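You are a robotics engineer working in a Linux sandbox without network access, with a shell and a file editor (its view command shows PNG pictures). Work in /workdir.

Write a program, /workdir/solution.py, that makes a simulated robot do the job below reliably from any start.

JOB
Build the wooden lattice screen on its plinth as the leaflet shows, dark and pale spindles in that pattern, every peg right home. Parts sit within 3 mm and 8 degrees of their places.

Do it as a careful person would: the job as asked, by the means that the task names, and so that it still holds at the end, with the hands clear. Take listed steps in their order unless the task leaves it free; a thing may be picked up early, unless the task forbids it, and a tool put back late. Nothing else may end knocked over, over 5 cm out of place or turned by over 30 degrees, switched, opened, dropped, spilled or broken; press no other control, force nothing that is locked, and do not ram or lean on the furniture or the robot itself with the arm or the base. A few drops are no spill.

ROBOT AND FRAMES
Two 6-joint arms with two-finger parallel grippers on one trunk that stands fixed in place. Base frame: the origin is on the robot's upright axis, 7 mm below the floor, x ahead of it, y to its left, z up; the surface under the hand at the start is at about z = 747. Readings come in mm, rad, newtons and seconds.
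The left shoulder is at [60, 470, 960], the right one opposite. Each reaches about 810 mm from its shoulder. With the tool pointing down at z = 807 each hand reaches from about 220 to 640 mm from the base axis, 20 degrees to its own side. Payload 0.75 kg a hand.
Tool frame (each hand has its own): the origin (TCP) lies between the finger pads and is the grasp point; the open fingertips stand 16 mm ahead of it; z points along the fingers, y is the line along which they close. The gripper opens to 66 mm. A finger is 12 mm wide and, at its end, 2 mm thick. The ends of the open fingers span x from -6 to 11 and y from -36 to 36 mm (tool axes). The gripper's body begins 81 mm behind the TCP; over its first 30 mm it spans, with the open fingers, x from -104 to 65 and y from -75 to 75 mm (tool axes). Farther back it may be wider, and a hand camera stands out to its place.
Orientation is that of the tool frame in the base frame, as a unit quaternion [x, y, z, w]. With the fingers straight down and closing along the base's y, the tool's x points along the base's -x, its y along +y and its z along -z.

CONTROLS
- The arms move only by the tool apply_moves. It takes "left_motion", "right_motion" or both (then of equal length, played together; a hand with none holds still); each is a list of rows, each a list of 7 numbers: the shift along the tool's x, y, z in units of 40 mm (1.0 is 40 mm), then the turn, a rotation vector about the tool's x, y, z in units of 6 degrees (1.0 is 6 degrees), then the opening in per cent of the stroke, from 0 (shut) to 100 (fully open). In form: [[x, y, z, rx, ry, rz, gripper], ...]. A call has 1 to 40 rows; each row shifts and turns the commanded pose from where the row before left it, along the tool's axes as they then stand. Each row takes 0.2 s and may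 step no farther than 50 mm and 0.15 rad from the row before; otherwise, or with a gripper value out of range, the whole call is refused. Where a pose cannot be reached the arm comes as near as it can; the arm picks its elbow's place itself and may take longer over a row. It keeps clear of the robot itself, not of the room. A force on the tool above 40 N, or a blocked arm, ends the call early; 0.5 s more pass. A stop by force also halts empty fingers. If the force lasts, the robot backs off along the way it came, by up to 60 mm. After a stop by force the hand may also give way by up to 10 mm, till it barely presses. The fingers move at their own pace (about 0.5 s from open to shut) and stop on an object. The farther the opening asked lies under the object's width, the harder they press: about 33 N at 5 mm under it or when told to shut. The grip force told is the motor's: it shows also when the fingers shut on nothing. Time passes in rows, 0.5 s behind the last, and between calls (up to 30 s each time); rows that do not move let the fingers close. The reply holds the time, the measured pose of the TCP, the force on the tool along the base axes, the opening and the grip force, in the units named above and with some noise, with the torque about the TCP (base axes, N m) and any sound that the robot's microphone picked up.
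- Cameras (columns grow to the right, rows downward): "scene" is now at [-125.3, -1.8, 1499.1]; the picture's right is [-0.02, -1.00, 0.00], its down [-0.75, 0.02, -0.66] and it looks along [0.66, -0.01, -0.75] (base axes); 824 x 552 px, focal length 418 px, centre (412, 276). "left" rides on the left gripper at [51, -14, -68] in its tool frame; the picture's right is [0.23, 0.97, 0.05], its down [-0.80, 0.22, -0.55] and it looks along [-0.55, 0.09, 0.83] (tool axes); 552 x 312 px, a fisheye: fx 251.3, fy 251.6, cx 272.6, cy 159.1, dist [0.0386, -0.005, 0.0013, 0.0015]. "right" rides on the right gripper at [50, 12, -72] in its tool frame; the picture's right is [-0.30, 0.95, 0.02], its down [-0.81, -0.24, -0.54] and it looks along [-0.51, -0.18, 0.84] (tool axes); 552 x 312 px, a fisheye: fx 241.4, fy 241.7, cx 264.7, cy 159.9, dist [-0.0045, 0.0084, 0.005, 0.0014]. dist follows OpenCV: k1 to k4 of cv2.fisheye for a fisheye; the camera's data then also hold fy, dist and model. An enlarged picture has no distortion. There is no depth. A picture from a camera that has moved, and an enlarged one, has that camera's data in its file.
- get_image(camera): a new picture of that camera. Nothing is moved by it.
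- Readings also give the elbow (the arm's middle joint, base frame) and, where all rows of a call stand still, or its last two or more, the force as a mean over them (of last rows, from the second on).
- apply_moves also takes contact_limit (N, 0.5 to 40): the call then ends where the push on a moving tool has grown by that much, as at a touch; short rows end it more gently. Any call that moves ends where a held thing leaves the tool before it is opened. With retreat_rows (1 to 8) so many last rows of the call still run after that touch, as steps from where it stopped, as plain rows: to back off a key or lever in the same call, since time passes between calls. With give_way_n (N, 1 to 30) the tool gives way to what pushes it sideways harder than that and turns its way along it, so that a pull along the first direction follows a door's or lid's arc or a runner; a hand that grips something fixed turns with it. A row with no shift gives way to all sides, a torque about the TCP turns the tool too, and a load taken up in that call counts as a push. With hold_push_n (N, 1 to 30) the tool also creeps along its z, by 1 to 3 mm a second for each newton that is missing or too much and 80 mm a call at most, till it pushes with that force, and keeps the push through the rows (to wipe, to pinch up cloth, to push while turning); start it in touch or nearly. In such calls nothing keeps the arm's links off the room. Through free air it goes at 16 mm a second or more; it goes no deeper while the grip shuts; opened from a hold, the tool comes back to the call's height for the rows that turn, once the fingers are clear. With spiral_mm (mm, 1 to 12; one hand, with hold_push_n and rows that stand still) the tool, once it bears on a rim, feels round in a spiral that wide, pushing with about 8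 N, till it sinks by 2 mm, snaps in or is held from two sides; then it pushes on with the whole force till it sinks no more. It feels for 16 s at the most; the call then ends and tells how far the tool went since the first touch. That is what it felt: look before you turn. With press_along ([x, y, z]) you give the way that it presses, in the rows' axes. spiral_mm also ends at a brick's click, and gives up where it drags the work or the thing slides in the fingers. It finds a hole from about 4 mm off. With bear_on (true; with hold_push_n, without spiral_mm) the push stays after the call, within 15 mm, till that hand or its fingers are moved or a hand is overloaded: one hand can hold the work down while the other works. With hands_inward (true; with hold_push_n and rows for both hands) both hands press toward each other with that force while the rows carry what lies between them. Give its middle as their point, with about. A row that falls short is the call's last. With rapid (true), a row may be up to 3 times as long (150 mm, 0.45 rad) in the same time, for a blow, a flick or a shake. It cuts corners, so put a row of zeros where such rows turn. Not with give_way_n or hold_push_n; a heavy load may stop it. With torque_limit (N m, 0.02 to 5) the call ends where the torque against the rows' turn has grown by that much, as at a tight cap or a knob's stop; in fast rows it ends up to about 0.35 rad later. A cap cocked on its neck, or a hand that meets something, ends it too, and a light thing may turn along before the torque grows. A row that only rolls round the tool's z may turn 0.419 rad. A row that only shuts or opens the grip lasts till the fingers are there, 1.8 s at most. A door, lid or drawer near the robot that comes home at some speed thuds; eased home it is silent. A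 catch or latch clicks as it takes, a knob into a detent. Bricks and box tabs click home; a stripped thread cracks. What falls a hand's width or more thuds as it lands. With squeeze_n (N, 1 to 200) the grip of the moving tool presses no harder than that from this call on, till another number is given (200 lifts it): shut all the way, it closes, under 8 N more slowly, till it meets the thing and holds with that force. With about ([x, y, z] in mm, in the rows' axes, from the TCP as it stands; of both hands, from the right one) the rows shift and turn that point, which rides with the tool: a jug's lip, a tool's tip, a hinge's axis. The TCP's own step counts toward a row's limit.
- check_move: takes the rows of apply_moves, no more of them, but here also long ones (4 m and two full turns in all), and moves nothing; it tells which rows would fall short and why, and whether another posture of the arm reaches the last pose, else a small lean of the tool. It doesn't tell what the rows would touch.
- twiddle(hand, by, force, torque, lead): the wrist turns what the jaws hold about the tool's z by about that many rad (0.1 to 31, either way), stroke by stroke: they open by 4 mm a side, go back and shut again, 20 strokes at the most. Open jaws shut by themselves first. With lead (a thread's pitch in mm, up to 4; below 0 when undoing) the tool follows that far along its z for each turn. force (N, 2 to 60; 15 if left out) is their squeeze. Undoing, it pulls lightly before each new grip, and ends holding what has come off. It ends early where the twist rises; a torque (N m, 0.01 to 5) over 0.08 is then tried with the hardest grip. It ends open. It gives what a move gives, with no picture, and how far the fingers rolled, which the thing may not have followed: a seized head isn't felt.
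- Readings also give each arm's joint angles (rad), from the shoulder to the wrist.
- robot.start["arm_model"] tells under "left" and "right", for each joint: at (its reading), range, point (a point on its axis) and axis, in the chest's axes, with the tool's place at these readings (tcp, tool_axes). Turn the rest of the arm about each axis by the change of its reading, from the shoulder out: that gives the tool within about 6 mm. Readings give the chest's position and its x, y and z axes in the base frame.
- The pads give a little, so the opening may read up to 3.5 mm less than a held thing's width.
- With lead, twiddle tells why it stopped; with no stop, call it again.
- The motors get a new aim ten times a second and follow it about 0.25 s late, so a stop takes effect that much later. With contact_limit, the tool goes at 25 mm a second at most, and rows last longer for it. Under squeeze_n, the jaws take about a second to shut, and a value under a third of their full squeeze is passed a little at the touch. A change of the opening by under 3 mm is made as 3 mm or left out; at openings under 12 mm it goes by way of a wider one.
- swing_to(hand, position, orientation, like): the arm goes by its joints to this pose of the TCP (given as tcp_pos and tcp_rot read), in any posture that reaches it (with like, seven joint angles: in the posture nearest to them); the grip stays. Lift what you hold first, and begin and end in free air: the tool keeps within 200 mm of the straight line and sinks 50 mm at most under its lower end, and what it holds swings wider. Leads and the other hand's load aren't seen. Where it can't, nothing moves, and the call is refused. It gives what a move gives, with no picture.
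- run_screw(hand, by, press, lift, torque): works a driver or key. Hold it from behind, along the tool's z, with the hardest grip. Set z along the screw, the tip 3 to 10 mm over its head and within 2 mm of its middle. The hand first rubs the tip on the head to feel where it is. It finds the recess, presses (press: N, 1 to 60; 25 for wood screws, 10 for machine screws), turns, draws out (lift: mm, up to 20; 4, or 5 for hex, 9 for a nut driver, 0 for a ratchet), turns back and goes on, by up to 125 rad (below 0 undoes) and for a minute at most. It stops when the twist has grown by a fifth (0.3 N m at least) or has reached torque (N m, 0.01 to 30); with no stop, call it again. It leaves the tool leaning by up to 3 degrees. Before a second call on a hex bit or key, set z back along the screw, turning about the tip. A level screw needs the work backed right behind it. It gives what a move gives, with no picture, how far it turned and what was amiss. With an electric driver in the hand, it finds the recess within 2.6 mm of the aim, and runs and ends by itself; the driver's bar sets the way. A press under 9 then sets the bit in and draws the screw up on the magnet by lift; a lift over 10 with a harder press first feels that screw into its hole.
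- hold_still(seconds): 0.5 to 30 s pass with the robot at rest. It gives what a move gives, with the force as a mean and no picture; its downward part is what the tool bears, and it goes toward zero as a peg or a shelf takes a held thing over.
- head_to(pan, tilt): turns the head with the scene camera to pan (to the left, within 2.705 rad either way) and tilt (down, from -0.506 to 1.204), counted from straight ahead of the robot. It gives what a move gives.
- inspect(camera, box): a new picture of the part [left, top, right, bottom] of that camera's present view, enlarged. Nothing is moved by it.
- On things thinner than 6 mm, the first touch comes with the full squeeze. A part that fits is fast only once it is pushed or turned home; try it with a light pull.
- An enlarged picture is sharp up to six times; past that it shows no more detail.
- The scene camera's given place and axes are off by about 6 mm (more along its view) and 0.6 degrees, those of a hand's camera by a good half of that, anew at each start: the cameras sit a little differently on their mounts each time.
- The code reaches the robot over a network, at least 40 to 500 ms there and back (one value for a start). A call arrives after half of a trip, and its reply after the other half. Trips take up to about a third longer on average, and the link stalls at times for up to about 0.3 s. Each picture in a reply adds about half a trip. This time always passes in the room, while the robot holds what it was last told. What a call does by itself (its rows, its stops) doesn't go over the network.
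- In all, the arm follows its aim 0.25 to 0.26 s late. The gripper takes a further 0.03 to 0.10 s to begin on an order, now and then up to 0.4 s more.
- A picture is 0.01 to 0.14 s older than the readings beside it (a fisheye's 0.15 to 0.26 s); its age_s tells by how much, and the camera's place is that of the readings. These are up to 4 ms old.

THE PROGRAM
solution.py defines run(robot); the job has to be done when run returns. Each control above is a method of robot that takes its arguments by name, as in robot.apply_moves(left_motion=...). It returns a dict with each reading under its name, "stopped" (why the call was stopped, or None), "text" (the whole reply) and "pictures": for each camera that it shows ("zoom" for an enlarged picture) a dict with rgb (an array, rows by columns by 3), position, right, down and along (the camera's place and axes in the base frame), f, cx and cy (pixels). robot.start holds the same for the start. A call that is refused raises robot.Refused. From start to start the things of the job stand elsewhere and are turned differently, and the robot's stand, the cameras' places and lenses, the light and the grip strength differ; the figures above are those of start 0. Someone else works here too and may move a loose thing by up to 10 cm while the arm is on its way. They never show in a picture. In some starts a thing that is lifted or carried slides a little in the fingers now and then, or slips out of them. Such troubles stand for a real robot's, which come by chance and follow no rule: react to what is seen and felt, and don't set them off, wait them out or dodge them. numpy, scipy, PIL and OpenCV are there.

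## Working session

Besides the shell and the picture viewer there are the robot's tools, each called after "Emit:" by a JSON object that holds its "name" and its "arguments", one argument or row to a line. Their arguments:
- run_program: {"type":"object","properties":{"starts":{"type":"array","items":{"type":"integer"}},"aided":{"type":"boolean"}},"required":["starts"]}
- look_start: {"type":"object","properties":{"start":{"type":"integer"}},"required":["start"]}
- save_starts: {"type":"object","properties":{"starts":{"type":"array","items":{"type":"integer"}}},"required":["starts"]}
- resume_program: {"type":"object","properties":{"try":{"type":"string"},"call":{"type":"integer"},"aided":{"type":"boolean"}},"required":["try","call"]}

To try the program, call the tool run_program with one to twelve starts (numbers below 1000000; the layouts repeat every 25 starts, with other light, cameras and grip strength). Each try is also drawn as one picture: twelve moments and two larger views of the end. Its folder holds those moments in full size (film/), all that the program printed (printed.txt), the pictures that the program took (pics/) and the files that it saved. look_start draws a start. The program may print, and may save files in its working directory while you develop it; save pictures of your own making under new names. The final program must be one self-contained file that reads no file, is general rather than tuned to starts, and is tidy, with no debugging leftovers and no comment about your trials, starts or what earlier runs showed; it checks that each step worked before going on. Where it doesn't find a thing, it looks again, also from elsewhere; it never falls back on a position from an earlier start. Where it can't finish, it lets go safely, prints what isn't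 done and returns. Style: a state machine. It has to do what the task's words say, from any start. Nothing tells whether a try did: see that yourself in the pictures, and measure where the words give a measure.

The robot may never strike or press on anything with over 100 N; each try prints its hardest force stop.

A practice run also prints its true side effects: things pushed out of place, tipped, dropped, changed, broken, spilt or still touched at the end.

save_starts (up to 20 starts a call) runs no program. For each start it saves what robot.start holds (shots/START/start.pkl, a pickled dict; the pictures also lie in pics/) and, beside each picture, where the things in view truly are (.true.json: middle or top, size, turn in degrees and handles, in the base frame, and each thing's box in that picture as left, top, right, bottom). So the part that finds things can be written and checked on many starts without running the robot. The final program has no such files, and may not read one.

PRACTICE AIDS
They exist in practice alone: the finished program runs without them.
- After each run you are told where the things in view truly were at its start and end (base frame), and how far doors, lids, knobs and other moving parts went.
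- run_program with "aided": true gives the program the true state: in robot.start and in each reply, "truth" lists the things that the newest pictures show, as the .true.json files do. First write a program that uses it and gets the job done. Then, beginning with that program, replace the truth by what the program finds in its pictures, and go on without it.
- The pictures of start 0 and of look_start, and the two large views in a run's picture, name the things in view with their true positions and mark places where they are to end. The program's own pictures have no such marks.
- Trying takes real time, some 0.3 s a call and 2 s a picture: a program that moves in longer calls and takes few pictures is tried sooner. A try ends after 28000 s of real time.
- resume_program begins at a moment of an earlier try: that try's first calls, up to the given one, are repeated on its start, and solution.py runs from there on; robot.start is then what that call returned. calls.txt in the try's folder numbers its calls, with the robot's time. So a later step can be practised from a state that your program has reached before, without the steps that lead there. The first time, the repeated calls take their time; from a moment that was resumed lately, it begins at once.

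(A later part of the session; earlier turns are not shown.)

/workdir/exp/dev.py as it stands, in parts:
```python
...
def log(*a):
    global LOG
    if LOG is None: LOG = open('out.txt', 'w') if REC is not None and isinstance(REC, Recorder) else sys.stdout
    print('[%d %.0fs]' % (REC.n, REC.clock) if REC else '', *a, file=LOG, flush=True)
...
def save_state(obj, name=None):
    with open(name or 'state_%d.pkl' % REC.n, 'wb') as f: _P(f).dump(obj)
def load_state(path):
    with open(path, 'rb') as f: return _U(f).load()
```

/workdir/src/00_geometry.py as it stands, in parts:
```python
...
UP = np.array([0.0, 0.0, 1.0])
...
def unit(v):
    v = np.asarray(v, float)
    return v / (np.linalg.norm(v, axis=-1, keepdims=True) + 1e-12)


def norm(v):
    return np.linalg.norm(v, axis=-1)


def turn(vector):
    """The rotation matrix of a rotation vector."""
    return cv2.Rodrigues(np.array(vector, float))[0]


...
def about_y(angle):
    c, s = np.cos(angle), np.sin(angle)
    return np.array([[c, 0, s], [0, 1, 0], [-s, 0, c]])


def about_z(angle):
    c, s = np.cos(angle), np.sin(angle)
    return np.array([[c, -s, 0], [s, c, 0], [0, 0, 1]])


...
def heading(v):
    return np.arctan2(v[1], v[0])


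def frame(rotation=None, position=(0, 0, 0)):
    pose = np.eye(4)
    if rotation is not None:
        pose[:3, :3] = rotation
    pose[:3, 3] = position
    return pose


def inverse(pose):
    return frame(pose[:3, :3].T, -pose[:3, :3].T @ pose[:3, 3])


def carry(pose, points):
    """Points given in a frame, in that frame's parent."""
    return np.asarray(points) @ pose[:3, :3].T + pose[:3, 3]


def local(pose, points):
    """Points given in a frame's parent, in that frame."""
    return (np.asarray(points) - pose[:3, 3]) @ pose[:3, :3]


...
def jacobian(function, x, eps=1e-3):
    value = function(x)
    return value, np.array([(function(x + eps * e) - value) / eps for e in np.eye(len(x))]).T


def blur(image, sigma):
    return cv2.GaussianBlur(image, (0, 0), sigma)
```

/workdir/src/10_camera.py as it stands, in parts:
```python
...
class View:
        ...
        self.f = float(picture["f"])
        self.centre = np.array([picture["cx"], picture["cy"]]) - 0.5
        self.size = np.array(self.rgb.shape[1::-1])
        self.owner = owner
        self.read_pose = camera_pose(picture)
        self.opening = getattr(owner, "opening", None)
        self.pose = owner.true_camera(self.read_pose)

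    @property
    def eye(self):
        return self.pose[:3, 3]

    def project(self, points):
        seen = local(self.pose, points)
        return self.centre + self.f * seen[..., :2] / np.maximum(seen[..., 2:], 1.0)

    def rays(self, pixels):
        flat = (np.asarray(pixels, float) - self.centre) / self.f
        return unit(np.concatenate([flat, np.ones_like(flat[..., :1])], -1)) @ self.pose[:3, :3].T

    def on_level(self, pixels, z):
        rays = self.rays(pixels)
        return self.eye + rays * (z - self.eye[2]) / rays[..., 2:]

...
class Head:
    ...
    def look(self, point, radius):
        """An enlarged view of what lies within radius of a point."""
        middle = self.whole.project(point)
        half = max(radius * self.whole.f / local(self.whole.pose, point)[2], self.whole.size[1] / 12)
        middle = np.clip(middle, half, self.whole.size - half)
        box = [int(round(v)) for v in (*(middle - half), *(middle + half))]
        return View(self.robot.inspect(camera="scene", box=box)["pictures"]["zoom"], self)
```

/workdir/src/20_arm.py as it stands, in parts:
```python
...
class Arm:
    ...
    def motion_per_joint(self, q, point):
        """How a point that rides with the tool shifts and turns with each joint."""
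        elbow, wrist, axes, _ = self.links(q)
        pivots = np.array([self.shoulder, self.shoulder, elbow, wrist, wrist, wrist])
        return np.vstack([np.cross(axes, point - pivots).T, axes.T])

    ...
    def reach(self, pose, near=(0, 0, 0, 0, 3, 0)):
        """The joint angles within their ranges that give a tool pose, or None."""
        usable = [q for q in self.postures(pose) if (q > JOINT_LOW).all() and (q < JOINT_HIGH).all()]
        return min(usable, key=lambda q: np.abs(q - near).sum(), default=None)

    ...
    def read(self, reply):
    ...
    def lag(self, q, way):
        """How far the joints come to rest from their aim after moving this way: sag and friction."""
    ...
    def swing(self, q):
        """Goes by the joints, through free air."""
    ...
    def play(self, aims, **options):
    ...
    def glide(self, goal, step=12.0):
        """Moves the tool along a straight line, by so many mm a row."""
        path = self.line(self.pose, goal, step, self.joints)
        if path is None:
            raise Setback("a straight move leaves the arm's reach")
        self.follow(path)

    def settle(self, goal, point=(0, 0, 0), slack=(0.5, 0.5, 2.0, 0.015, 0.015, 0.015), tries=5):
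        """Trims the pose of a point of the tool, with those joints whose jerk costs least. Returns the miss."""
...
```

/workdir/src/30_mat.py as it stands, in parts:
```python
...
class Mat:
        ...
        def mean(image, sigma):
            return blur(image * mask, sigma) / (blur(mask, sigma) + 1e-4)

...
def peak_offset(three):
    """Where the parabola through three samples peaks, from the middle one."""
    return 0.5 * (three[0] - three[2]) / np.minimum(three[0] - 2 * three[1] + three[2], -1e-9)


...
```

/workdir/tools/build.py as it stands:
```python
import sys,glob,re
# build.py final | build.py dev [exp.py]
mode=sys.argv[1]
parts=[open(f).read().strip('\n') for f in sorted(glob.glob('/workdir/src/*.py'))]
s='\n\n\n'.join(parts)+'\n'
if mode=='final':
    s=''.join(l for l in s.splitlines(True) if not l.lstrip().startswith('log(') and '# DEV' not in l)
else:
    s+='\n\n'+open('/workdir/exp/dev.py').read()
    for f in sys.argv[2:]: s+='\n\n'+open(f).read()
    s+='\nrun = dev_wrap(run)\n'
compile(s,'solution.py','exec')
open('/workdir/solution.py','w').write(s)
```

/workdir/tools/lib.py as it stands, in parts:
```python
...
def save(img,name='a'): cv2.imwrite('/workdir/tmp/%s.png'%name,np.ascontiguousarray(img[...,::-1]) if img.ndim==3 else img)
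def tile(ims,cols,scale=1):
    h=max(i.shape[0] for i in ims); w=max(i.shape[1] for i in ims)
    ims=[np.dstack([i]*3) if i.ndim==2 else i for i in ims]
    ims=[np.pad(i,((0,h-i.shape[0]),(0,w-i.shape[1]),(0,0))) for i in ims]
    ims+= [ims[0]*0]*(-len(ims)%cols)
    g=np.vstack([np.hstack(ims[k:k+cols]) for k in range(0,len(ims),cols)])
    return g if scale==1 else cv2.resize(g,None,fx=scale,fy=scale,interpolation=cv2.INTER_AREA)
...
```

View /workdir/tmp/a.png

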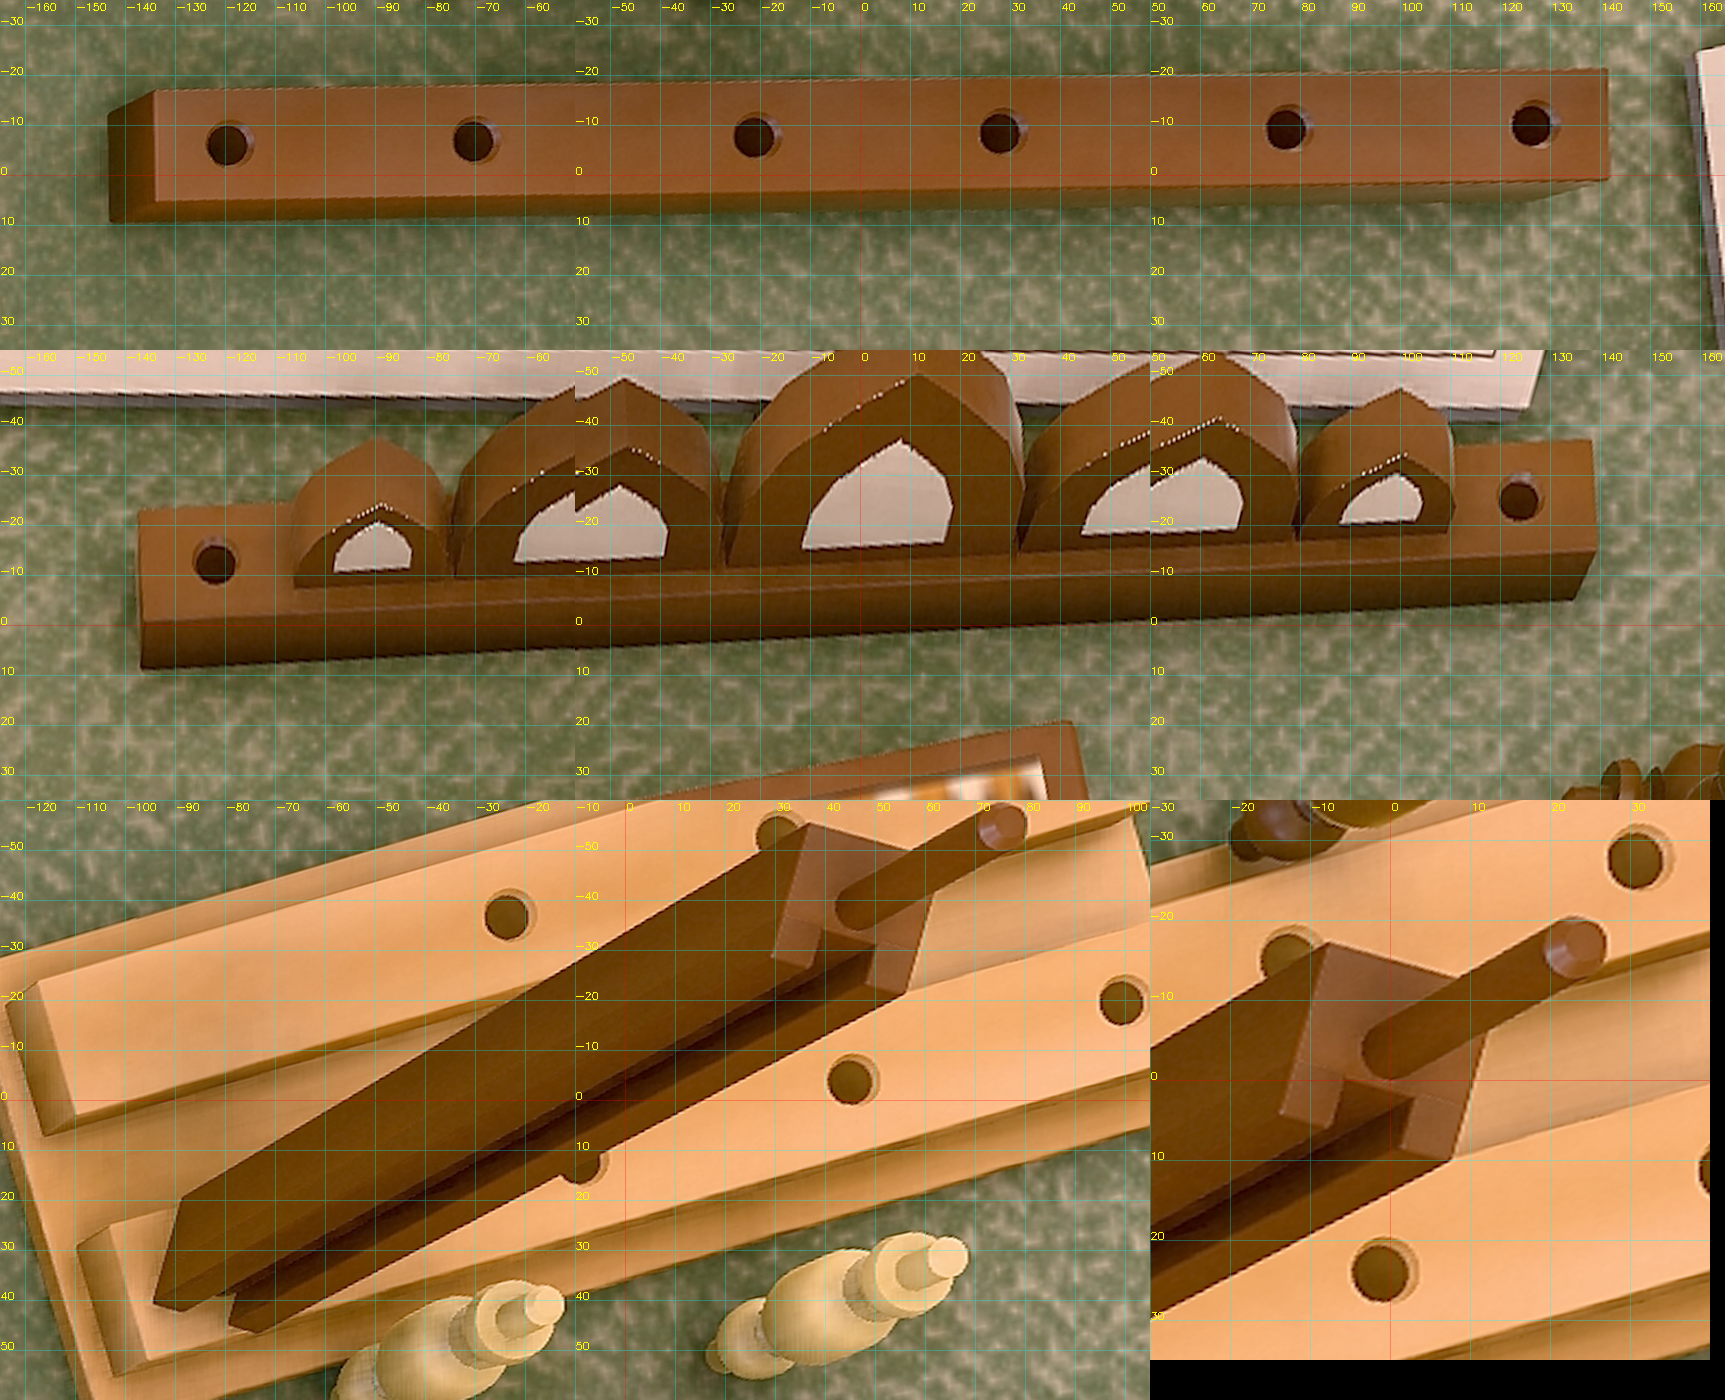

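```bash
cd /workdir && cat > src/40_shapes.py <<'EOF'
# ---------------------------------------------------------------- the shapes of the parts

COLUMNS = np.array([-78.0, -26.0, 26.0, 78.0])
POSTS = np.array([-130.0, 130.0])
SPINDLE_PROFILE = [(4.4, 10.4), (7.05, 9.05), (9.5, 5.4), (10.9, 6.8), (12, 4.6), (13.9, 4.6), (15.4, 7.4),
                   (17.7, 8.35), (20, 7.8), (20.01, 3.9), (27.75, 3.9), (29, 2.65), (29.01, 0)]
ARCHES = [(0, 31, 40), (56, 24, 28), (-56, 24, 28), (98, 16, 17), (-98, 16, 17)]
CHAMFER = 1.05


def box_planes(pose, boxes, margin=0.0):
    """Boxes (middle and half size, in a frame) as the six planes of each: normal and offset, in the parent."""
    normals = np.vstack([pose[:3, :3].T, -pose[:3, :3].T])
    offsets = carry(pose, boxes[:, :3]) @ normals.T + np.tile(boxes[:, 3:], 2) + margin
    return np.concatenate([np.broadcast_to(normals, (len(boxes), 6, 3)), offsets[..., None]], -1)


def hidden(points, eye, solids):
    """Which points the eye cannot see for convex solids, each given by six planes."""
    if not len(solids):
        return np.zeros(len(points), bool)
    normals = solids[..., :3].reshape(-1, 3).T
    room = (solids[..., 3].ravel() - points @ normals).reshape(len(points), len(solids), 6)
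    rate = ((eye - points) @ normals).reshape(room.shape) + 1e-9
    crossing = room / rate
    enter = np.where(rate < 0, crossing, 0).max(-1)
    leave = np.where(rate > 0, crossing, 1).min(-1)
    return (enter < leave).any(-1)


def strokes(corners, spacing):
    """Points and tangents along a chain of straight lines."""
    rows = []
    for start, end in zip(np.array(corners, float), np.array(corners[1:], float)):
        count = int(np.clip(np.sqrt(norm(end - start) * 20) / spacing, 1, 40))
        rows += [np.r_[start + (end - start) * (k + 0.5) / count, unit(end - start)] for k in range(count)]
    return np.array(rows)


class Shape:
    """A part's form at a scale: boxes that hold it, sharp edges, holes from above and turned sections."""

    def __init__(self, scale):
        self.scale = scale
        self.blocks = np.zeros((0, 6))
        self.boxes = np.zeros((0, 6))
        self.edges = np.zeros((0, 6))
        self.holes = np.zeros((0, 4))
        self.turned = []

    def add_box(self, middle, half):
        self.boxes = np.vstack([self.boxes, self.scale * np.r_[middle, half]])

    def add_edges(self, corners):
        self.edges = np.vstack([self.edges, strokes(self.scale * np.array(corners), 4.0)])

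    def add_block(self, middle, half):
        self.add_box(middle, half)
        self.blocks = np.vstack([self.blocks, self.boxes[-1]])
        for axis, a, b in itertools.product(range(3), (-1, 1), (-1, 1)):
            self.add_edges([middle + np.roll([end, a, b], axis) * half for end in (-1, 1)])

    def add_holes(self, xs, y, z, radius):
        self.holes = np.vstack([self.holes, [self.scale * np.array([x, y, z, radius]) for x in xs]])

    def add_turned(self, axes, profile):
        self.turned.append((axes, self.scale * np.array(profile, float)))

    def rims(self, eye):
        """The outline of the dark of each hole."""
        angles = np.arange(16) * np.pi / 8
        out = np.c_[np.cos(angles), np.sin(angles), 0 * angles]
        rims = self.holes[:, None, :3] + self.holes[:, None, 3:] * out
        facing = ((eye - rims) * (UP - out)).sum(-1, keepdims=True) > 0
        rims = rims + CHAMFER * self.scale * np.where(facing, -UP, out)
        rows = np.concatenate([rims, np.broadcast_to(np.cross(UP, out), rims.shape)], -1)
        return rows[unit(eye - self.holes[:, :3])[:, 2] > 0.3].reshape(-1, 6)

    @staticmethod
    def contour(profile, eye):
        """The outline and the sharp rims of a body turned about z."""
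        rows = []
        steps = np.diff(profile, axis=0)
        slopes = unit(steps)
        far, bearing = norm(eye[:2]) + 1e-6, heading(eye)

        def facing(k, place, angles):
            return slopes[k, 0] * (far * np.cos(angles - bearing) - place[1]) - slopes[k, 1] * (eye[2] - place[0])

        for k, step in enumerate(steps):
            cosine = 1 - facing(k, profile[k], bearing) / (far * max(slopes[k, 0], 1e-6))
            if abs(cosine) < 1:
                for angle in bearing + np.arccos(cosine) * np.array([-1, 1]):
                    ends = [(r * np.cos(angle), r * np.sin(angle), z) for z, r in profile[k:k + 2]]
                    rows.append(strokes(ends, 2.6))
            bend = slopes[k - 1, 1] * slopes[k, 0] - slopes[k - 1, 0] * slopes[k, 1]
            if k and bend > 0:
                z, r = profile[k]
                angles = bearing + np.linspace(0, 2 * np.pi, int(8 + 3 * r), endpoint=False)
                before, after = facing(k - 1, profile[k], angles) > 0, facing(k, profile[k], angles) > 0
                angles = angles[(before | after) if bend > 0.9 else (before ^ after)]
                c, s = np.cos(angles), np.sin(angles)
                rows.append(np.c_[r * c, r * s, z + 0 * c, -s, c, 0 * c])
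        return np.vstack(rows)

    def outline(self, eye):
        """Points and tangents of the edges that show from an eye, all in the part's frame."""
        rows = [self.edges]
        for axes, profile in self.turned:
            rows.append((self.contour(profile, eye @ axes).reshape(-1, 3) @ axes.T).reshape(-1, 6))
        rows = np.vstack(rows)
        rows = np.vstack([rows[~hidden(rows[:, :3], eye, box_planes(frame(), self.blocks, -0.15))], self.rims(eye)])
        for axes, profile in self.turned:
            march = (rows[:, None, :3] + unit(eye - rows[:, None, :3]) * np.geomspace(0.7, 40, 22)[:, None]) @ axes
            inside = norm(march[..., :2]) < np.interp(march[..., 2], *profile.T, left=0, right=0) - 0.15
            rows = rows[~inside.any(1)]
        return rows[:, :3], rows[:, 3:]


def make_shapes(scale):
    """The shapes of the kit. Long parts lie along their x, with the origin in the middle of the underside."""
    shapes = {kind: Shape(scale) for kind in ("plinth", "spindle", "bar", "stile", "rail", "crest", "rack")}
    plinth, spindle, bar, stile, rail, crest, rack = shapes.values()

    plinth.add_block((0, 0, 6), (159.5, 49.5, 5.5))
    plinth.add_block((0, 0, 18), (150, 20, 6))
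    plinth.add_holes(COLUMNS, 0, 24, 4.25)
    plinth.add_holes(POSTS, 0, 24, 5.15)

    spindle.add_turned(np.eye(3), [(-z, r) for z, r in SPINDLE_PROFILE[::-1]] + SPINDLE_PROFILE)
    for half in ((10, 10, 8), (8, 8, 20), (3.9, 3.9, 29)):
        spindle.add_box((0, 0, 0), half)

    for x in COLUMNS:
        bar.add_block((x, 0, 10), (10, 10, 10))
    for x in (-120.25, 120.25):
        bar.add_block((x, 0, 10), (3.75, 3.75, 8))
    bar.add_holes(COLUMNS, 0, 20, 4.2)
    bar.add_box((0, 0, 10), (116, 8.5, 8.5))
    bar.blocks = np.vstack([bar.blocks, bar.boxes[-1]])

    stile.add_block((-3.5, 0, 80), (8.5, 12, 80))
    for y in (-8.4, 8.4):
        stile.add_block((8.5, y, 80), (3.5, 3.6, 80))
    joint = (np.abs(stile.edges[:, 0] - 5 * scale) < 0.01) & (np.abs(stile.edges[:, 1]) > 4 * scale)
    stile.edges = stile.edges[~joint]
    stile.add_turned(np.eye(3), [(160, 3.9), (186.75, 3.9), (188, 2.65), (188.01, 0)])
    stile.add_turned(np.eye(3), [(-12.01, 0), (-12, 3.6), (-10.75, 4.85), (0, 4.85)])
    stile.add_box((0, 0, 88), (4.5, 4.5, 100))

    rail.add_block((0, 0, 9), (146, 12, 9))
    rail.add_holes([*COLUMNS, *POSTS], 0, 18, 4.25)

    crest.add_block((0, 0, 5), (146, 12, 5))
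    crest.add_holes(POSTS, 0, 10, 4.25)
    for x, half, height in ARCHES:
        crest.add_box((x, 0, 10 + height / 2), (half, 7, height / 2))
        crest.blocks = np.vstack([crest.blocks, scale * np.array([x, 0, 10, 0.8 * half, 7, 0.55 * height])])
        arch = [(1, 0), (0.95, 0.3), (0.78, 0.58), (0.47, 0.82), (0, 1)]
        for y, side in itertools.product((-7, 7), (-1, 1)):
            crest.add_edges([(x + side * half * u, y, 10 + height * v) for u, v in arch])

    rack.add_block((0, 0, 2), (126, 47, 2))
    for y in (-26, 26):
        rack.add_block((0, y, 11), (120, 15, 7))
    return shapes
EOF
cat > src/50_fitting.py <<'EOF'
# ---------------------------------------------------------------- fitting a shape to pictures

BINS = 8


def tones(rgb):
    """Brightness and two tints, on scales where the edges of the parts count alike."""
    red, green, blue = cv2.split(np.log(rgb.astype(np.float32) + 14))
    return cv2.merge([0.5 * (red + green), 2.2 * (red - green), green - blue])


def edge_maps(view, tolerance):
    """For each direction of an edge: how clear an edge lies within so many pixels, at half size."""
    image = cv2.pyrDown(tones(view.rgb))
    gx, gy = (cv2.Sobel(image, -1, k, 1 - k) / 8 for k in (1, 0))
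    xx, xy, yy = (gx * gx).sum(-1), (gx * gy).sum(-1), (gy * gy).sum(-1)
    angles = np.arange(BINS, dtype=np.float32) * np.pi / BINS
    across = [np.sqrt(c * c * xx + 2 * c * s * xy + s * s * yy + 1e-6) for c, s in zip(np.cos(angles), np.sin(angles))]
    clear = [np.maximum(across[k] - 1.5 * across[k - BINS // 2], 0) for k in range(BINS)]
    clear = [c / (c + 0.02 + blur(np.sqrt(xx + yy), 4)) for c in clear]
    maps = []
    for radius in tolerance:
        disc = cv2.getStructuringElement(cv2.MORPH_ELLIPSE, (2 * int(radius / 4) + 1,) * 2)
        maps.append(np.array([blur(cv2.dilate(c, disc), max(radius / 4, 0.5)) for c in clear]))
    return maps


class Sight:
    """The outline of a shape in one view, and how it moves with the unknowns of a fit."""

    def __init__(self, view, shape, pose_of, x, solids):
        self.view, self.x = view, x
        pose = pose_of(x)
        points, tangents = shape.outline(local(pose, view.eye))
        seen = view.inside(view.project(carry(pose, points)), 4)
        seen[seen] = ~hidden(carry(pose, points[seen]), view.eye, np.vstack([solids, view.solids]))
        points, tangents, self.share = points[seen], tangents[seen], seen.mean()
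        self.pixels, slope = jacobian(lambda x: view.project(carry(pose_of(x), points)).ravel(), x)
        self.pixels, self.slope = self.pixels.reshape(-1, 2), slope.reshape(-1, 2, len(x))
        self.along = unit(view.project(carry(pose, points + 0.1 * tangents)) - self.pixels)
        self.normals = self.along[:, ::-1] * [1, -1]
        self.zoom = view.f / np.median(np.r_[norm(carry(pose, points) - view.eye), norm(pose[:3, 3] - view.eye)])

    def scores(self, maps, xs):
        """The summed clearness of the edges under the outline, for many values of the unknowns."""
        some = slice(None, None, len(self.pixels) // 150 + 1)
        pixels = (self.pixels[some, :, None] + self.slope[some] @ (xs - self.x).T) / 2 + 0.5
        bins = np.round(np.arctan2(*self.normals[some, ::-1].T) * BINS / np.pi).astype(int) % BINS
        u, v = (np.clip(pixels[:, k].astype(int), 0, maps.shape[2 - k] - 1) for k in range(2))
        return maps[bins[:, None], v, u].sum(0) * some.step

    def find_edges(self, image, search):
        """The clearest edges across the outline at each of its points: their offsets and their clearness."""
        offsets = np.arange(-search - 2, search + 3)
        grid = self.pixels[:, None] + offsets[:, None] * self.normals[:, None]
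        colours = sum(cv2.remap(image, (grid + k * self.along[:, None]).astype(np.float32), None, cv2.INTER_LINEAR,
                                borderMode=cv2.BORDER_REPLICATE) for k in (-2, 0, 2)) / 3
        steep = norm(colours[:, 2:] - colours[:, :-2])
        three = np.array([steep[:, :-2], steep[:, 1:-1], steep[:, 2:]])
        floor = 0.015 + 1.5 * np.percentile(steep, 40, axis=1, keepdims=True)
        clear = np.where(three.argmax(0) == 1, three[1] ** 2 / (three[1] ** 2 + floor ** 2), 0)
        clear *= np.sqrt(three[1] / (cv2.dilate(three[1], np.ones((1, 9))) + 1e-6))
        best = np.argsort(-clear, axis=1)[:, :4]
        self.offsets = np.take_along_axis(offsets[2:-2] + np.clip(peak_offset(three), -1, 1), best, 1)
        self.clear = np.take_along_axis(clear, best, 1)
        self.rate = (self.slope * self.normals[..., None]).sum(1)

    def misses(self, x, tolerance):
        """For each point, how far off its likeliest edge is, and how much that counts."""
        miss = self.offsets - (self.rate @ (x - self.x))[:, None]
        weight = self.clear / (1 + (miss / tolerance) ** 2) ** 2
        best = weight.argmax(1)[:, None]
        return np.take_along_axis(miss, best, 1)[:, 0], np.take_along_axis(weight, best, 1)[:, 0]


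class Fit:
    """The pose in which a shape's outline lies best on the edges in some views.

    The start is in doubt by the spread: shifts, turns (degrees) and growth, in and about the frame given.
    quality is the share of the outline that lies on edges, and share the part of it that is in sight.
    """

    def __init__(self, shape, start, spread, views, solids=np.zeros((0, 6, 4)), about=None):
        self.start, self.about = start, start if about is None else about
        spread = np.r_[spread, 0][:7] * np.array([1, 1, 1, *[np.pi / 180] * 3, 1])
        self.basis = np.diag(spread)[:, spread > 0]
        self.pose, self.quality, self.share, self.count, self.growth = start, 0.0, 0.0, 0, 1.0
        x = np.zeros(self.basis.shape[1])

        def sights_at(x):
            sights = [Sight(view, shape, self.pose_of, x, solids) for view in views]
            return [sight for sight in sights if len(sight.pixels) >= 10]

        sights = sights_at(x)
        if sights:
            x = self.search(sights, x)
        images = {view: blur(tones(view.rgb), 0.8) for view in views}
        for tolerances in ((5, 4, 3, 2), (2, 1.5, 1.5, 1.5)):
            self.sights = sights_at(x)
            if not self.sights:
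                return
            for sight in self.sights:
                sight.find_edges(images[sight.view], 9)
            for tolerance in tolerances:
                x = self.improve(x, tolerance)
        self.pose = self.pose_of(x)
        self.growth = norm(self.pose[:3, 0])
        self.pose[:3, :3] /= self.growth
        weights = np.concatenate([sight.misses(x, 2.5)[1] for sight in self.sights])
        self.quality, self.count = weights.mean(), len(weights)
        self.share = max(sight.share for sight in self.sights)
        self.strain = np.abs(x).max()

    def pose_of(self, x):
        step = self.basis @ x
        return self.about @ frame(turn(step[3:6]) * (1 + step[6]), step[:3]) @ inverse(self.about) @ self.start

    @staticmethod
    def search(sights, x):
        """Tries many poses at random, and then others ever closer round the best of them."""
        dice = np.random.default_rng(0)
        moves = np.sqrt(np.max([(sight.slope ** 2).sum(1).mean(0) for sight in sights], 0)) + 1e-6
        tolerances = np.geomspace(np.clip(0.4 * moves.max(), 4, 14), 3, 3)
        maps = [edge_maps(sight.view, tolerances) for sight in sights]
        count = sum(len(sight.pixels) for sight in sights)
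        xs = np.vstack([x, 1.2 * dice.normal(size=(2500, len(x)))])
        for level in (0, 0, 1, 1, 2, 2):
            score = sum(sight.scores(own[level], xs) for sight, own in zip(sights, maps)) / count
            best = xs[np.argsort(0.002 * (xs ** 2).sum(1) - score)[:30]]
            jitter = np.minimum(0.5 * tolerances[level] / moves, 0.5)
            xs = np.vstack([best, np.repeat(best, 25, 0) + jitter * dice.normal(size=(750, len(x)))])
        return best[0]

    def improve(self, x, tolerance):
        self.normal, pull = np.eye(len(x)), -x
        for sight in self.sights:
            miss, weight = sight.misses(x, tolerance)
            weighed = sight.rate.T * weight / (1.5 + 0.25 * sight.zoom) ** 2
            self.normal, pull = self.normal + weighed @ sight.rate, pull + weighed @ miss
        return x + np.linalg.solve(self.normal, pull)
EOF
python3 - <<'EOF'
import re
p='/workdir/src/10_camera.py'; s=open(p).read()
s=s.replace('''    def project(self, points):''','''    @property
    def solids(self):
        """The fingers that stand in a hand camera's way."""
        if self.opening is None:
            return np.zeros((0, 6, 4))
        return finger_planes(self.pose @ inverse(self.owner.mount), self.opening, 0.6)

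    def project(self, points):''')
open(p,'w').write(s)
p='/workdir/src/40_shapes.py'; s=open(p).read()
s=s.replace('''def hidden(points''','''def finger_planes(tool, opening, margin):
    """The two wedge-shaped fingers and their roots, each as six planes."""
    wedges = []
    for side in (-1, 1):
        normals = unit([(0, -side, -0.1), (0, side, 0.41), (1, 0, 0.2), (-1, 0, 0.42), (0, 0, 1), (0, 0, -1)])
        y = side * opening / 2
        points = np.array([(0, y, 17), (0, y + 1.5 * side, 17), (8, 0, 17), (-0.5, 0, 17), (0, 0, 17), (0, 0, -45)])
        normals = normals @ tool[:3, :3].T
        wedges.append(np.c_[normals, (normals * carry(tool, points)).sum(1) + margin])
    roots = np.array([(0, side * (opening / 2 + 16), -52, 29, 10, 11) for side in (-1, 1)])
    return np.vstack([wedges, box_planes(tool, roots, margin)])


def hidden(points''')
open(p,'w').write(s)
EOF
cat >> exp/dev.py <<'EOF'
def overlay(view, items, g=0.75):
    im=(255*(view.rgb/255.)**g).astype(np.uint8).copy()
    for it in items:
        if isinstance(it, Fit):
            for s in getattr(it,'sights',[]):
                if s.view is view:
                    x=it.x; w=s.misses(x,2.5)[1]
                    for p,k in zip(s.pixels+s.slope@(x-s.x),w): cv2.circle(im,tuple((p*8).astype(int)),10,(0,255,255) if k>.4 else (255,0,0),-1,cv2.LINE_AA,3)
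        else:
            shape,pose=it[:2]; P,_=shape.outline(local(pose,view.eye))
            for p in view.project(carry(pose,P)):
                if abs(p).max()<3000: cv2.circle(im,tuple((p*8).astype(int)),8,it[2] if len(it)>2 else (0,255,255),-1,cv2.LINE_AA,3)
    return im
def deg6(d): return d*[1,1,1,57.3,57.3,57.3]
EOF
sed -i 's/        self.strain = np.abs(x).max()/        self.strain = np.abs(x).max()\n        self.x = x  # DEV/' src/50_fitting.py
cat > tools/b1.py <<'EOF'
exec(open('/workdir/tools/lib.py').read())
V=load_state('/workdir/runs/010_start0/views.pkl'); V0=load_state('/workdir/runs/009_start0/views.pkl')
sh=make_shapes(0.9435); ims=[]
P=frame(None,[261.5,326,782.5])
for k in ('pre','at','held','lift','end'):
    v=V[k]; t=time.time()
    if k in('lift','end'): P=v.tool@H
    f=Fit(sh['spindle'],P,(3,3,3,4,4,0),[v]); H=inverse(v.tool)@f.pose
    print(k,f.pose[:3,3],f.pose[:3,2]*57.3,'in hand',H[:3,3],H[:3,2]*57.3,f.quality,f.count,time.time()-t,np.sqrt(np.diag(f.basis@np.linalg.inv(f.normal)@f.basis.T))[:6]*[1,1,1,57,57,57])
    if k!='held': ims.append(overlay(v,[f])[130:450,160:400])
ims=[cv2.resize(i,None,fx=1.7,fy=1.7) for i in ims]
z=755.1; im2=[]
for kind,P,vs,sp in (('plinth',frame(about_z(np.radians(-71)),[482,-7,z]),('pl1','pl2','pl3'),(4,4,0,0,0,1,.02)),('bar',frame(about_z(np.radians(-79)),[369,-30,z]),('bar1','bar2'),(4,4,0,0,0,1,.02)),
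   ('rail',frame(about_z(np.radians(2)),[429,213,z]),('rail1','rail2','rail3'),(4,4,0,0,0,1,.02)),('crest',frame(about_z(np.radians(-78)),[609,-83,z]),('cr1','cr2'),(4,4,0,0,0,1,.02)),('stile',frame(about_z(np.radians(-106)),[370,269,z+17]),('st_top','st_bot'),(4,4,2,0,0,3))):
    t=time.time(); f=Fit(sh[kind],P,sp,[V0[k] for k in vs]); print(kind,f.pose[:3,3],np.degrees(heading(f.pose[:3,0])),f.growth,f.quality,f.count,time.time()-t)
    if kind!='rail': im2.append(overlay(V0[vs[0]],[f]))
save(tile([tile(ims,4),tile(im2[:2],2),tile(im2[2:],2)],1))
EOF
python3 tools/b1.py
```

```text
pre [263.46 329.09 785.05] [-0.61  0.23 57.3 ] in hand [ 2.5   3.32 66.15] [-23.24  -0.15 -52.37] 0.7442348053412197 175 0.3094196319580078 [0.51 0.25 0.56 0.31 0.46 0.  ]
at [264.33 328.54 783.47] [-0.3  -0.11 57.3 ] in hand [2.81 3.95 7.93] [-23.44  -0.3  -52.29] 0.7278254377219737 188 0.10459089279174805 [0.37 0.16 0.24 0.32 0.53 0.  ]
held [261.84 324.32 783.73] [-2.71 -3.81 57.11] in hand [ 2.64 -0.69  7.82] [-23.61  -4.93 -51.98] 0.7623996921819197 175 0.11164474487304688 [0.35 0.17 0.23 0.35 0.52 0.  ]
lift [261.9  325.99 979.71] [-2.15 -4.48 57.08] in hand [ 2.42 -0.13  8.35] [-24.02  -4.69 -51.81] 0.7308138863342238 175 0.09680461883544922 [0.34 0.19 0.24 0.35 0.5  0.  ]
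end [ 201.34   50.77 1227.46] [-3.91 54.93 15.84] in hand [ 2.73 -0.09  7.84] [-23.47  -4.48 -52.08] 0.7734154082674858 174 0.09633278846740723 [0.32 0.18 0.23 0.33 0.49 0.  ]
plinth [483.72  -3.7  755.1 ] -70.35238288767135 1.0002391907162234 0.8035329590751568 616 0.33037900924682617
bar [370.3  -28.17 755.1 ] -78.22150160563564 1.001690614755053 0.8407430118456961 410 0.19777941703796387
rail [427.33 212.76 755.1 ] 2.40916337140621 0.9999815384966811 0.8823944578730224 335 0.28444695472717285
crest [609.52 -83.06 755.1 ] -78.07225921929599 1.0046250268516685 0.6644069379112019 580 0.21117401123046875
stile [369.42 272.41 770.84] -106.82400377394612 1.0 0.8184344901117774 230 0.20480060577392578
```

View /workdir/tmp/a.png

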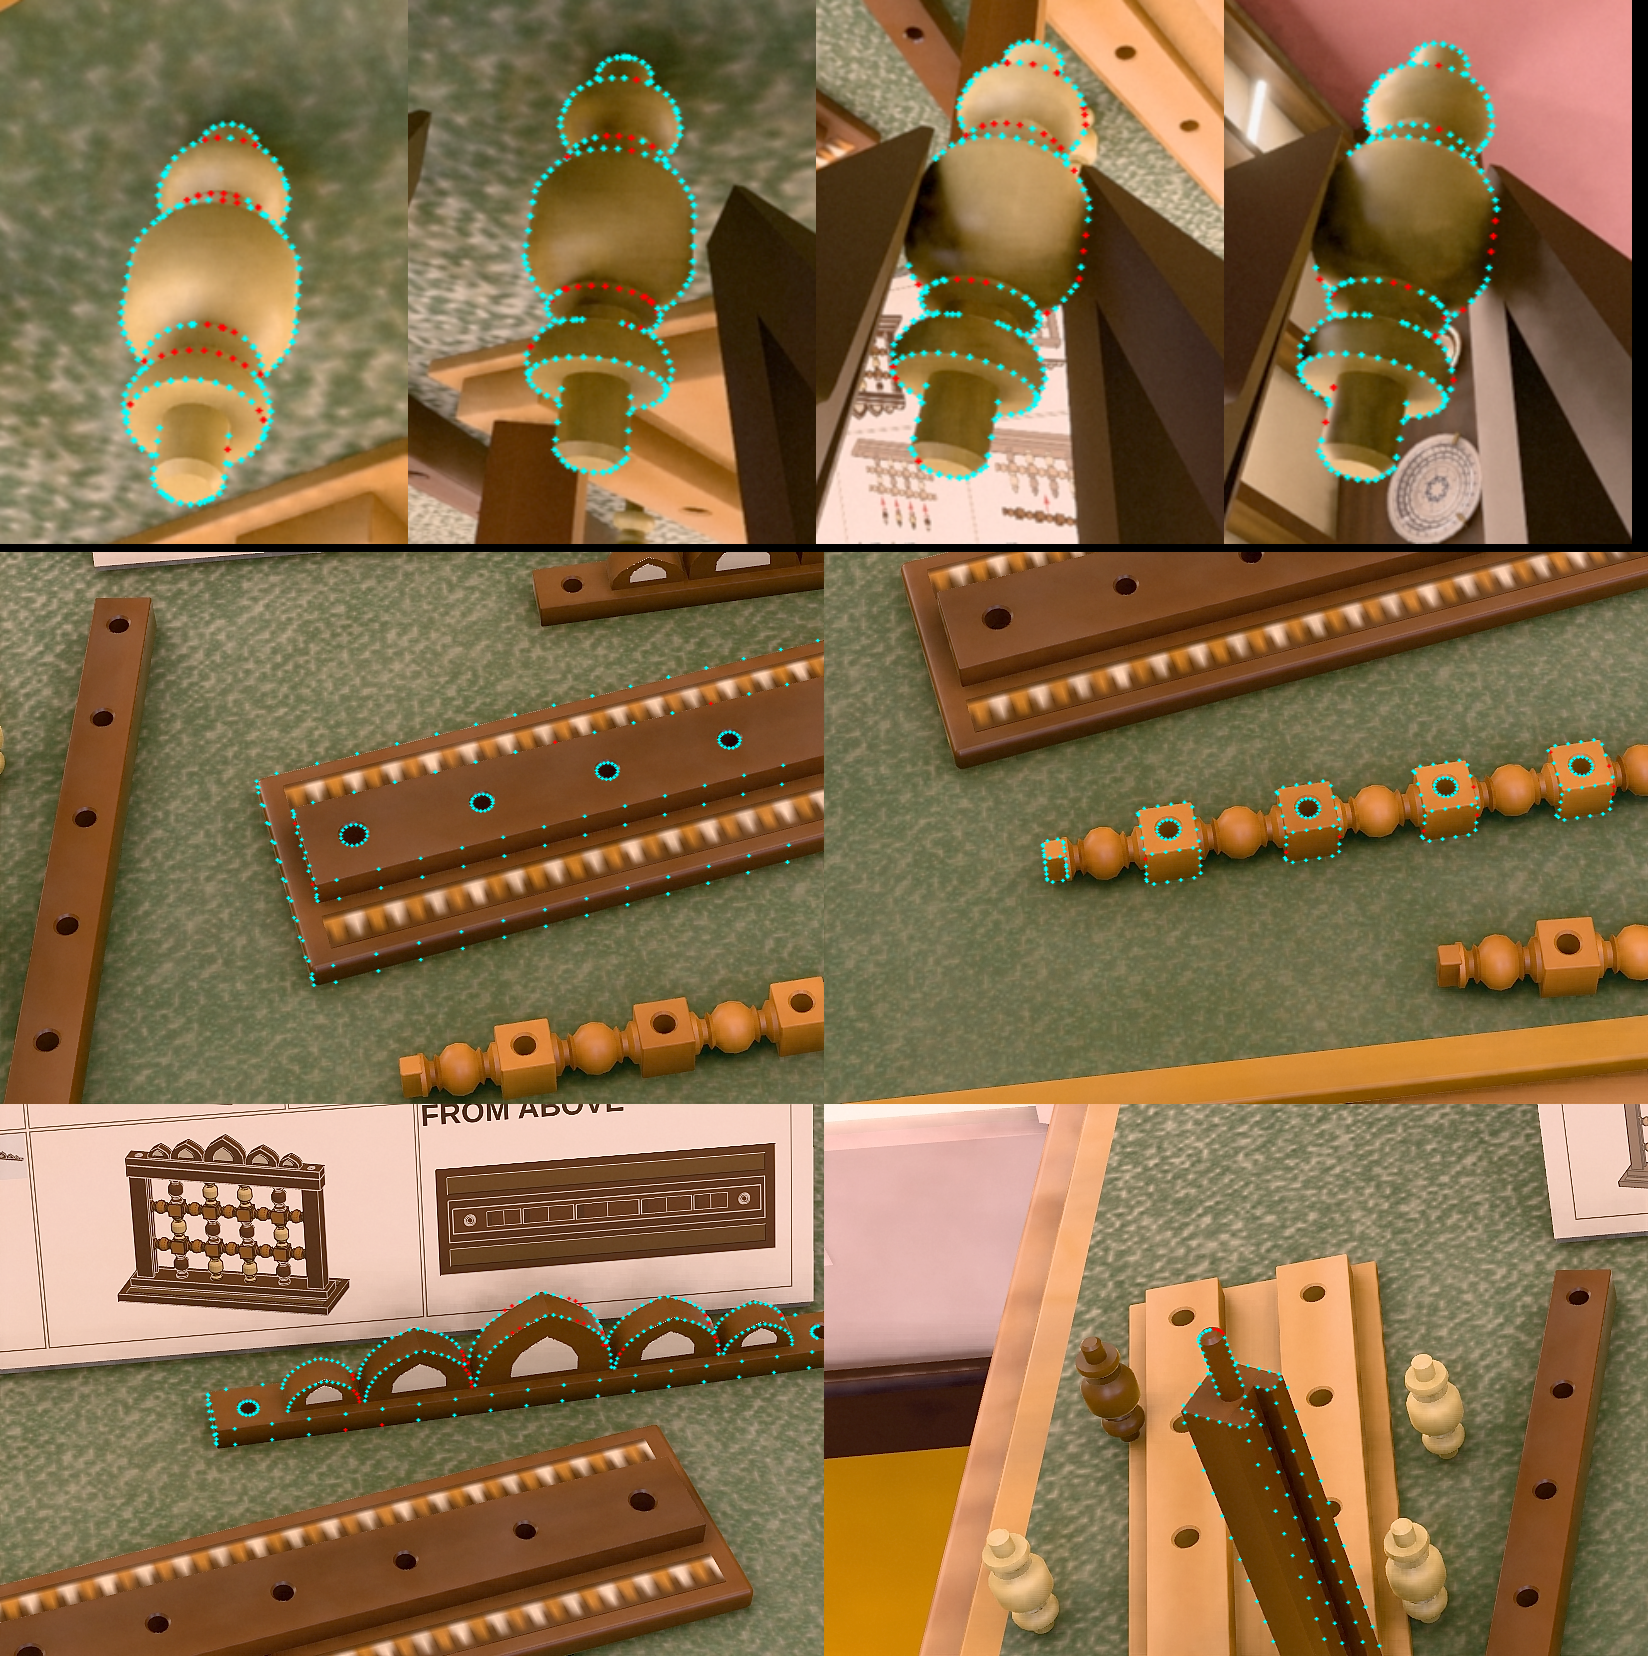

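```bash
cd /workdir
sed -n 64,80p runs/010_start0/calls.txt | tr '\n' ';'
cat > exp/e_ins.py <<'EOF'
STIFF=np.array([43,265,227,78,37,10.4])*1000
def tr(robot,p,r=30):
    return [(t['name'][:6],t['centre'],t['tilt'],t['yaw']) for t in robot.truth if norm(np.array(t['centre'])-p)<r or 'plinth' in t['name']]
def push(a,q,F,point,way,rows=3,**kw):
    J=a.motion_per_joint(q,point)[:3]
    aim=q-a.offsets-a.lag(q,way)-a.bias+J.T@F/STIFF
    a.play([a.aim+(aim-a.aim)*(k+1)/rows for k in range(rows)]+[aim]*2,**kw)
def best_yaw(a,H,P):
    best=None
    for yaw in np.radians(np.arange(0,360,5)):
        T=P@frame(about_z(yaw))@inverse(H); q=a.reach(T)
        if q is not None and (best is None or q[2]>best[0]): best=(q[2],yaw)
    return best[1]
def keep_roll(H,H0):
    z=H[:3,2]; x=unit(H0[:3,0]-z*(z@H0[:3,0])); return frame(np.c_[x,np.cross(z,x),z],H[:3,3])
EOF
cat > exp/e4.py <<'EOF'
def run(robot):
    head,arms,mat=load_state('/workdir/runs/010_start0/state_12.pkl'); L,R=arms; a=L; V={}
    s=0.9435; sh=make_shapes(s)
    PL=frame(about_z(np.radians(-70.35)),[483.7,-3.7,755.1])
    H=frame(about_y(np.radians(180+24)),[2.6,0,8])
    v=a.look(carry(a.pose,[0,0,10]),45); H=keep_roll(inverse(a.pose)@Fit(sh['spindle'],a.pose@H,(2,2,2,4,4,0),[v]).pose,H)
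    seat=frame(None,[-26*s,0,44*s]); seat=seat@frame(about_z(best_yaw(a,H,PL@seat)))
    goal=lambda h: PL@seat@frame(None,[0,0,h])@inverse(H)
    def see(name,first=False):
        nonlocal H,PL
        v=a.look(carry(a.pose@H,[0,0,-10]),60); V[name]=v
        f=Fit(sh['spindle'],a.pose@H,(1,1,2,2,2,0),[v]); H=keep_roll(inverse(a.pose)@f.pose,H)
        g=Fit(sh['plinth'],PL,(3,3,3,.3,.3,.5) if first else (1,1,1,.2,.2,.3),[v],box_planes(f.pose,sh['spindle'].boxes,1),about=PL@seat); PL=g.pose
        v.fits=[f,g]
        rel=inverse(PL@seat)@f.pose
        log(name,'tip',carry(rel,[0,0,-29*s])+[0,0,29*s],'tilt',rel[:2,2]*57.3,'H',H[:3,3],H[:2,2]*57.3,'seat',(PL@seat)[:3,3],PL[:2,2]*57.3,'q %.2f %.2f'%(f.quality,g.quality),'F',a.force,tr(robot,f.pose[:3,3]))
    a.swing(a.reach(goal(190))); a.glide(goal(35),20); log(a.joints); see('35',True)
    a.glide(goal(14),6); see('14')
    log(deg6(a.settle(goal(13),carry(H,[0,0,-27])))); see('13')
    q0=a.joints; a.glide(goal(0),3); see('0')
    q=a.reach(goal(0),a.joints); way=np.tanh((q-q0)/0.004)
    for F in (3,6,10,15,20,25,0):
        push(a,q,np.array([0,0,-F]),carry(PL@seat,[0,0,-20]),way); see('F%d'%F)
    save_state((head,arms,mat,PL,H,seat))
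    for F in (3,6):
        push(a,q,np.array([0,0,F]),carry(PL@seat,[0,0,-20]),-way); see('U%d'%F)
    save_state(V,'views.pkl')
EOF
python3 tools/build.py dev exp/e_ins.py exp/e4.py
```

```text
64 77.4 s swing_to;65 79.0 s swing_to;66 80.8 s swing_to;67 81.8 s apply_moves;68 85.9 s apply_moves;69 86.1 s inspect;70 89.4 s apply_moves;71 90.5 s apply_moves;72 91.3 s apply_moves;73 91.5 s inspect;74 92.6 s apply_moves;75 92.7 s inspect;76 101.1 s apply_moves;77 101.2 s inspect;78 103.8 s swing_to;79 105.0 s hold_still;80 105.1 s inspect;
```

Emit:
{"name": "resume_program", "arguments": {
  "try": "010_start0",
  "call": 77,
  "aided": true
}}

```text
start 0: the program ran to its end; ended at 136 s after 32 calls; force stops 0; side effects: ls spindle1 is still touched; picture: runs/011_start0/film.png
truly, at the start (base frame, mm): screen plinth middle [482.0, -7.0, 768.0], turned -71.0 degrees; grooved stile middle [370.0, 269.0, 857.0], turned -106.0 degrees; grooved stile middle [433.0, -358.0, 857.0], turned 70.0 degrees; dark spindle middle [384.0, -278.0, 784.0], turned 18.0 degrees; pale spindle middle [264.0, 327.0, 784.0], turned -90.0 degrees; pale spindle middle [399.0, 386.0, 784.0], turned -135.0 degrees; dark spindle middle [575.0, -252.0, 767.0], turned 9.0 degrees; turned bar middle [319.0, -167.0, 766.0], turned 95.0 degrees; pale spindle middle [440.0, -401.0, 784.0], turned -112.0 degrees; dark spindle middle [277.0, 270.0, 784.0], turned 31.0 degrees; dark spindle middle [478.0, -262.0, 784.0], turned -96.0 degrees; pale spindle middle [483.0, 256.0, 784.0], turned 171.0 degrees; turned bar middle [369.0, -30.0, 766.0], turned -79.0 degrees; dark spindle middle [552.0, -251.0, 784.0], turned -52.0 degrees; pale spindle middle [406.0,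 247.0, 784.0], turned -174.0 degrees; pale spindle middle [601.0, -390.0, 784.0], turned 99.0 degrees
truly, at the end (base frame, mm): screen plinth middle [488.0, -14.0, 768.0], turned -71.0 degrees; grooved stile middle [370.0, 269.0, 857.0], turned -106.0 degrees; grooved stile middle [433.0, -358.0, 857.0], turned 70.0 degrees; dark spindle middle [384.0, -278.0, 784.0], turned 18.0 degrees; pale spindle middle [480.0, 12.0, 805.0], turned -83.0 degrees; pale spindle middle [399.0, 386.0, 784.0], turned -135.0 degrees; dark spindle middle [575.0, -252.0, 767.0], turned 9.0 degrees; turned bar middle [319.0, -167.0, 766.0], turned 95.0 degrees; pale spindle middle [440.0, -401.0, 784.0], turned -112.0 degrees; dark spindle middle [277.0, 270.0, 784.0], turned 31.0 degrees; dark spindle middle [478.0, -262.0, 784.0], turned -96.0 degrees; pale spindle middle [483.0, 256.0, 784.0], turned 171.0 degrees; turned bar middle [369.0, -30.0, 766.0], turned -79.0 degrees; dark spindle middle [552.0, -251.0, 784.0], turned -52.0 degrees; pale spindle middle [406.0, 247.0, 784.0], turned -174.0 degrees; pale spindle middle [601.0, -390.0, 784.0], turned 99.0 degrees
```

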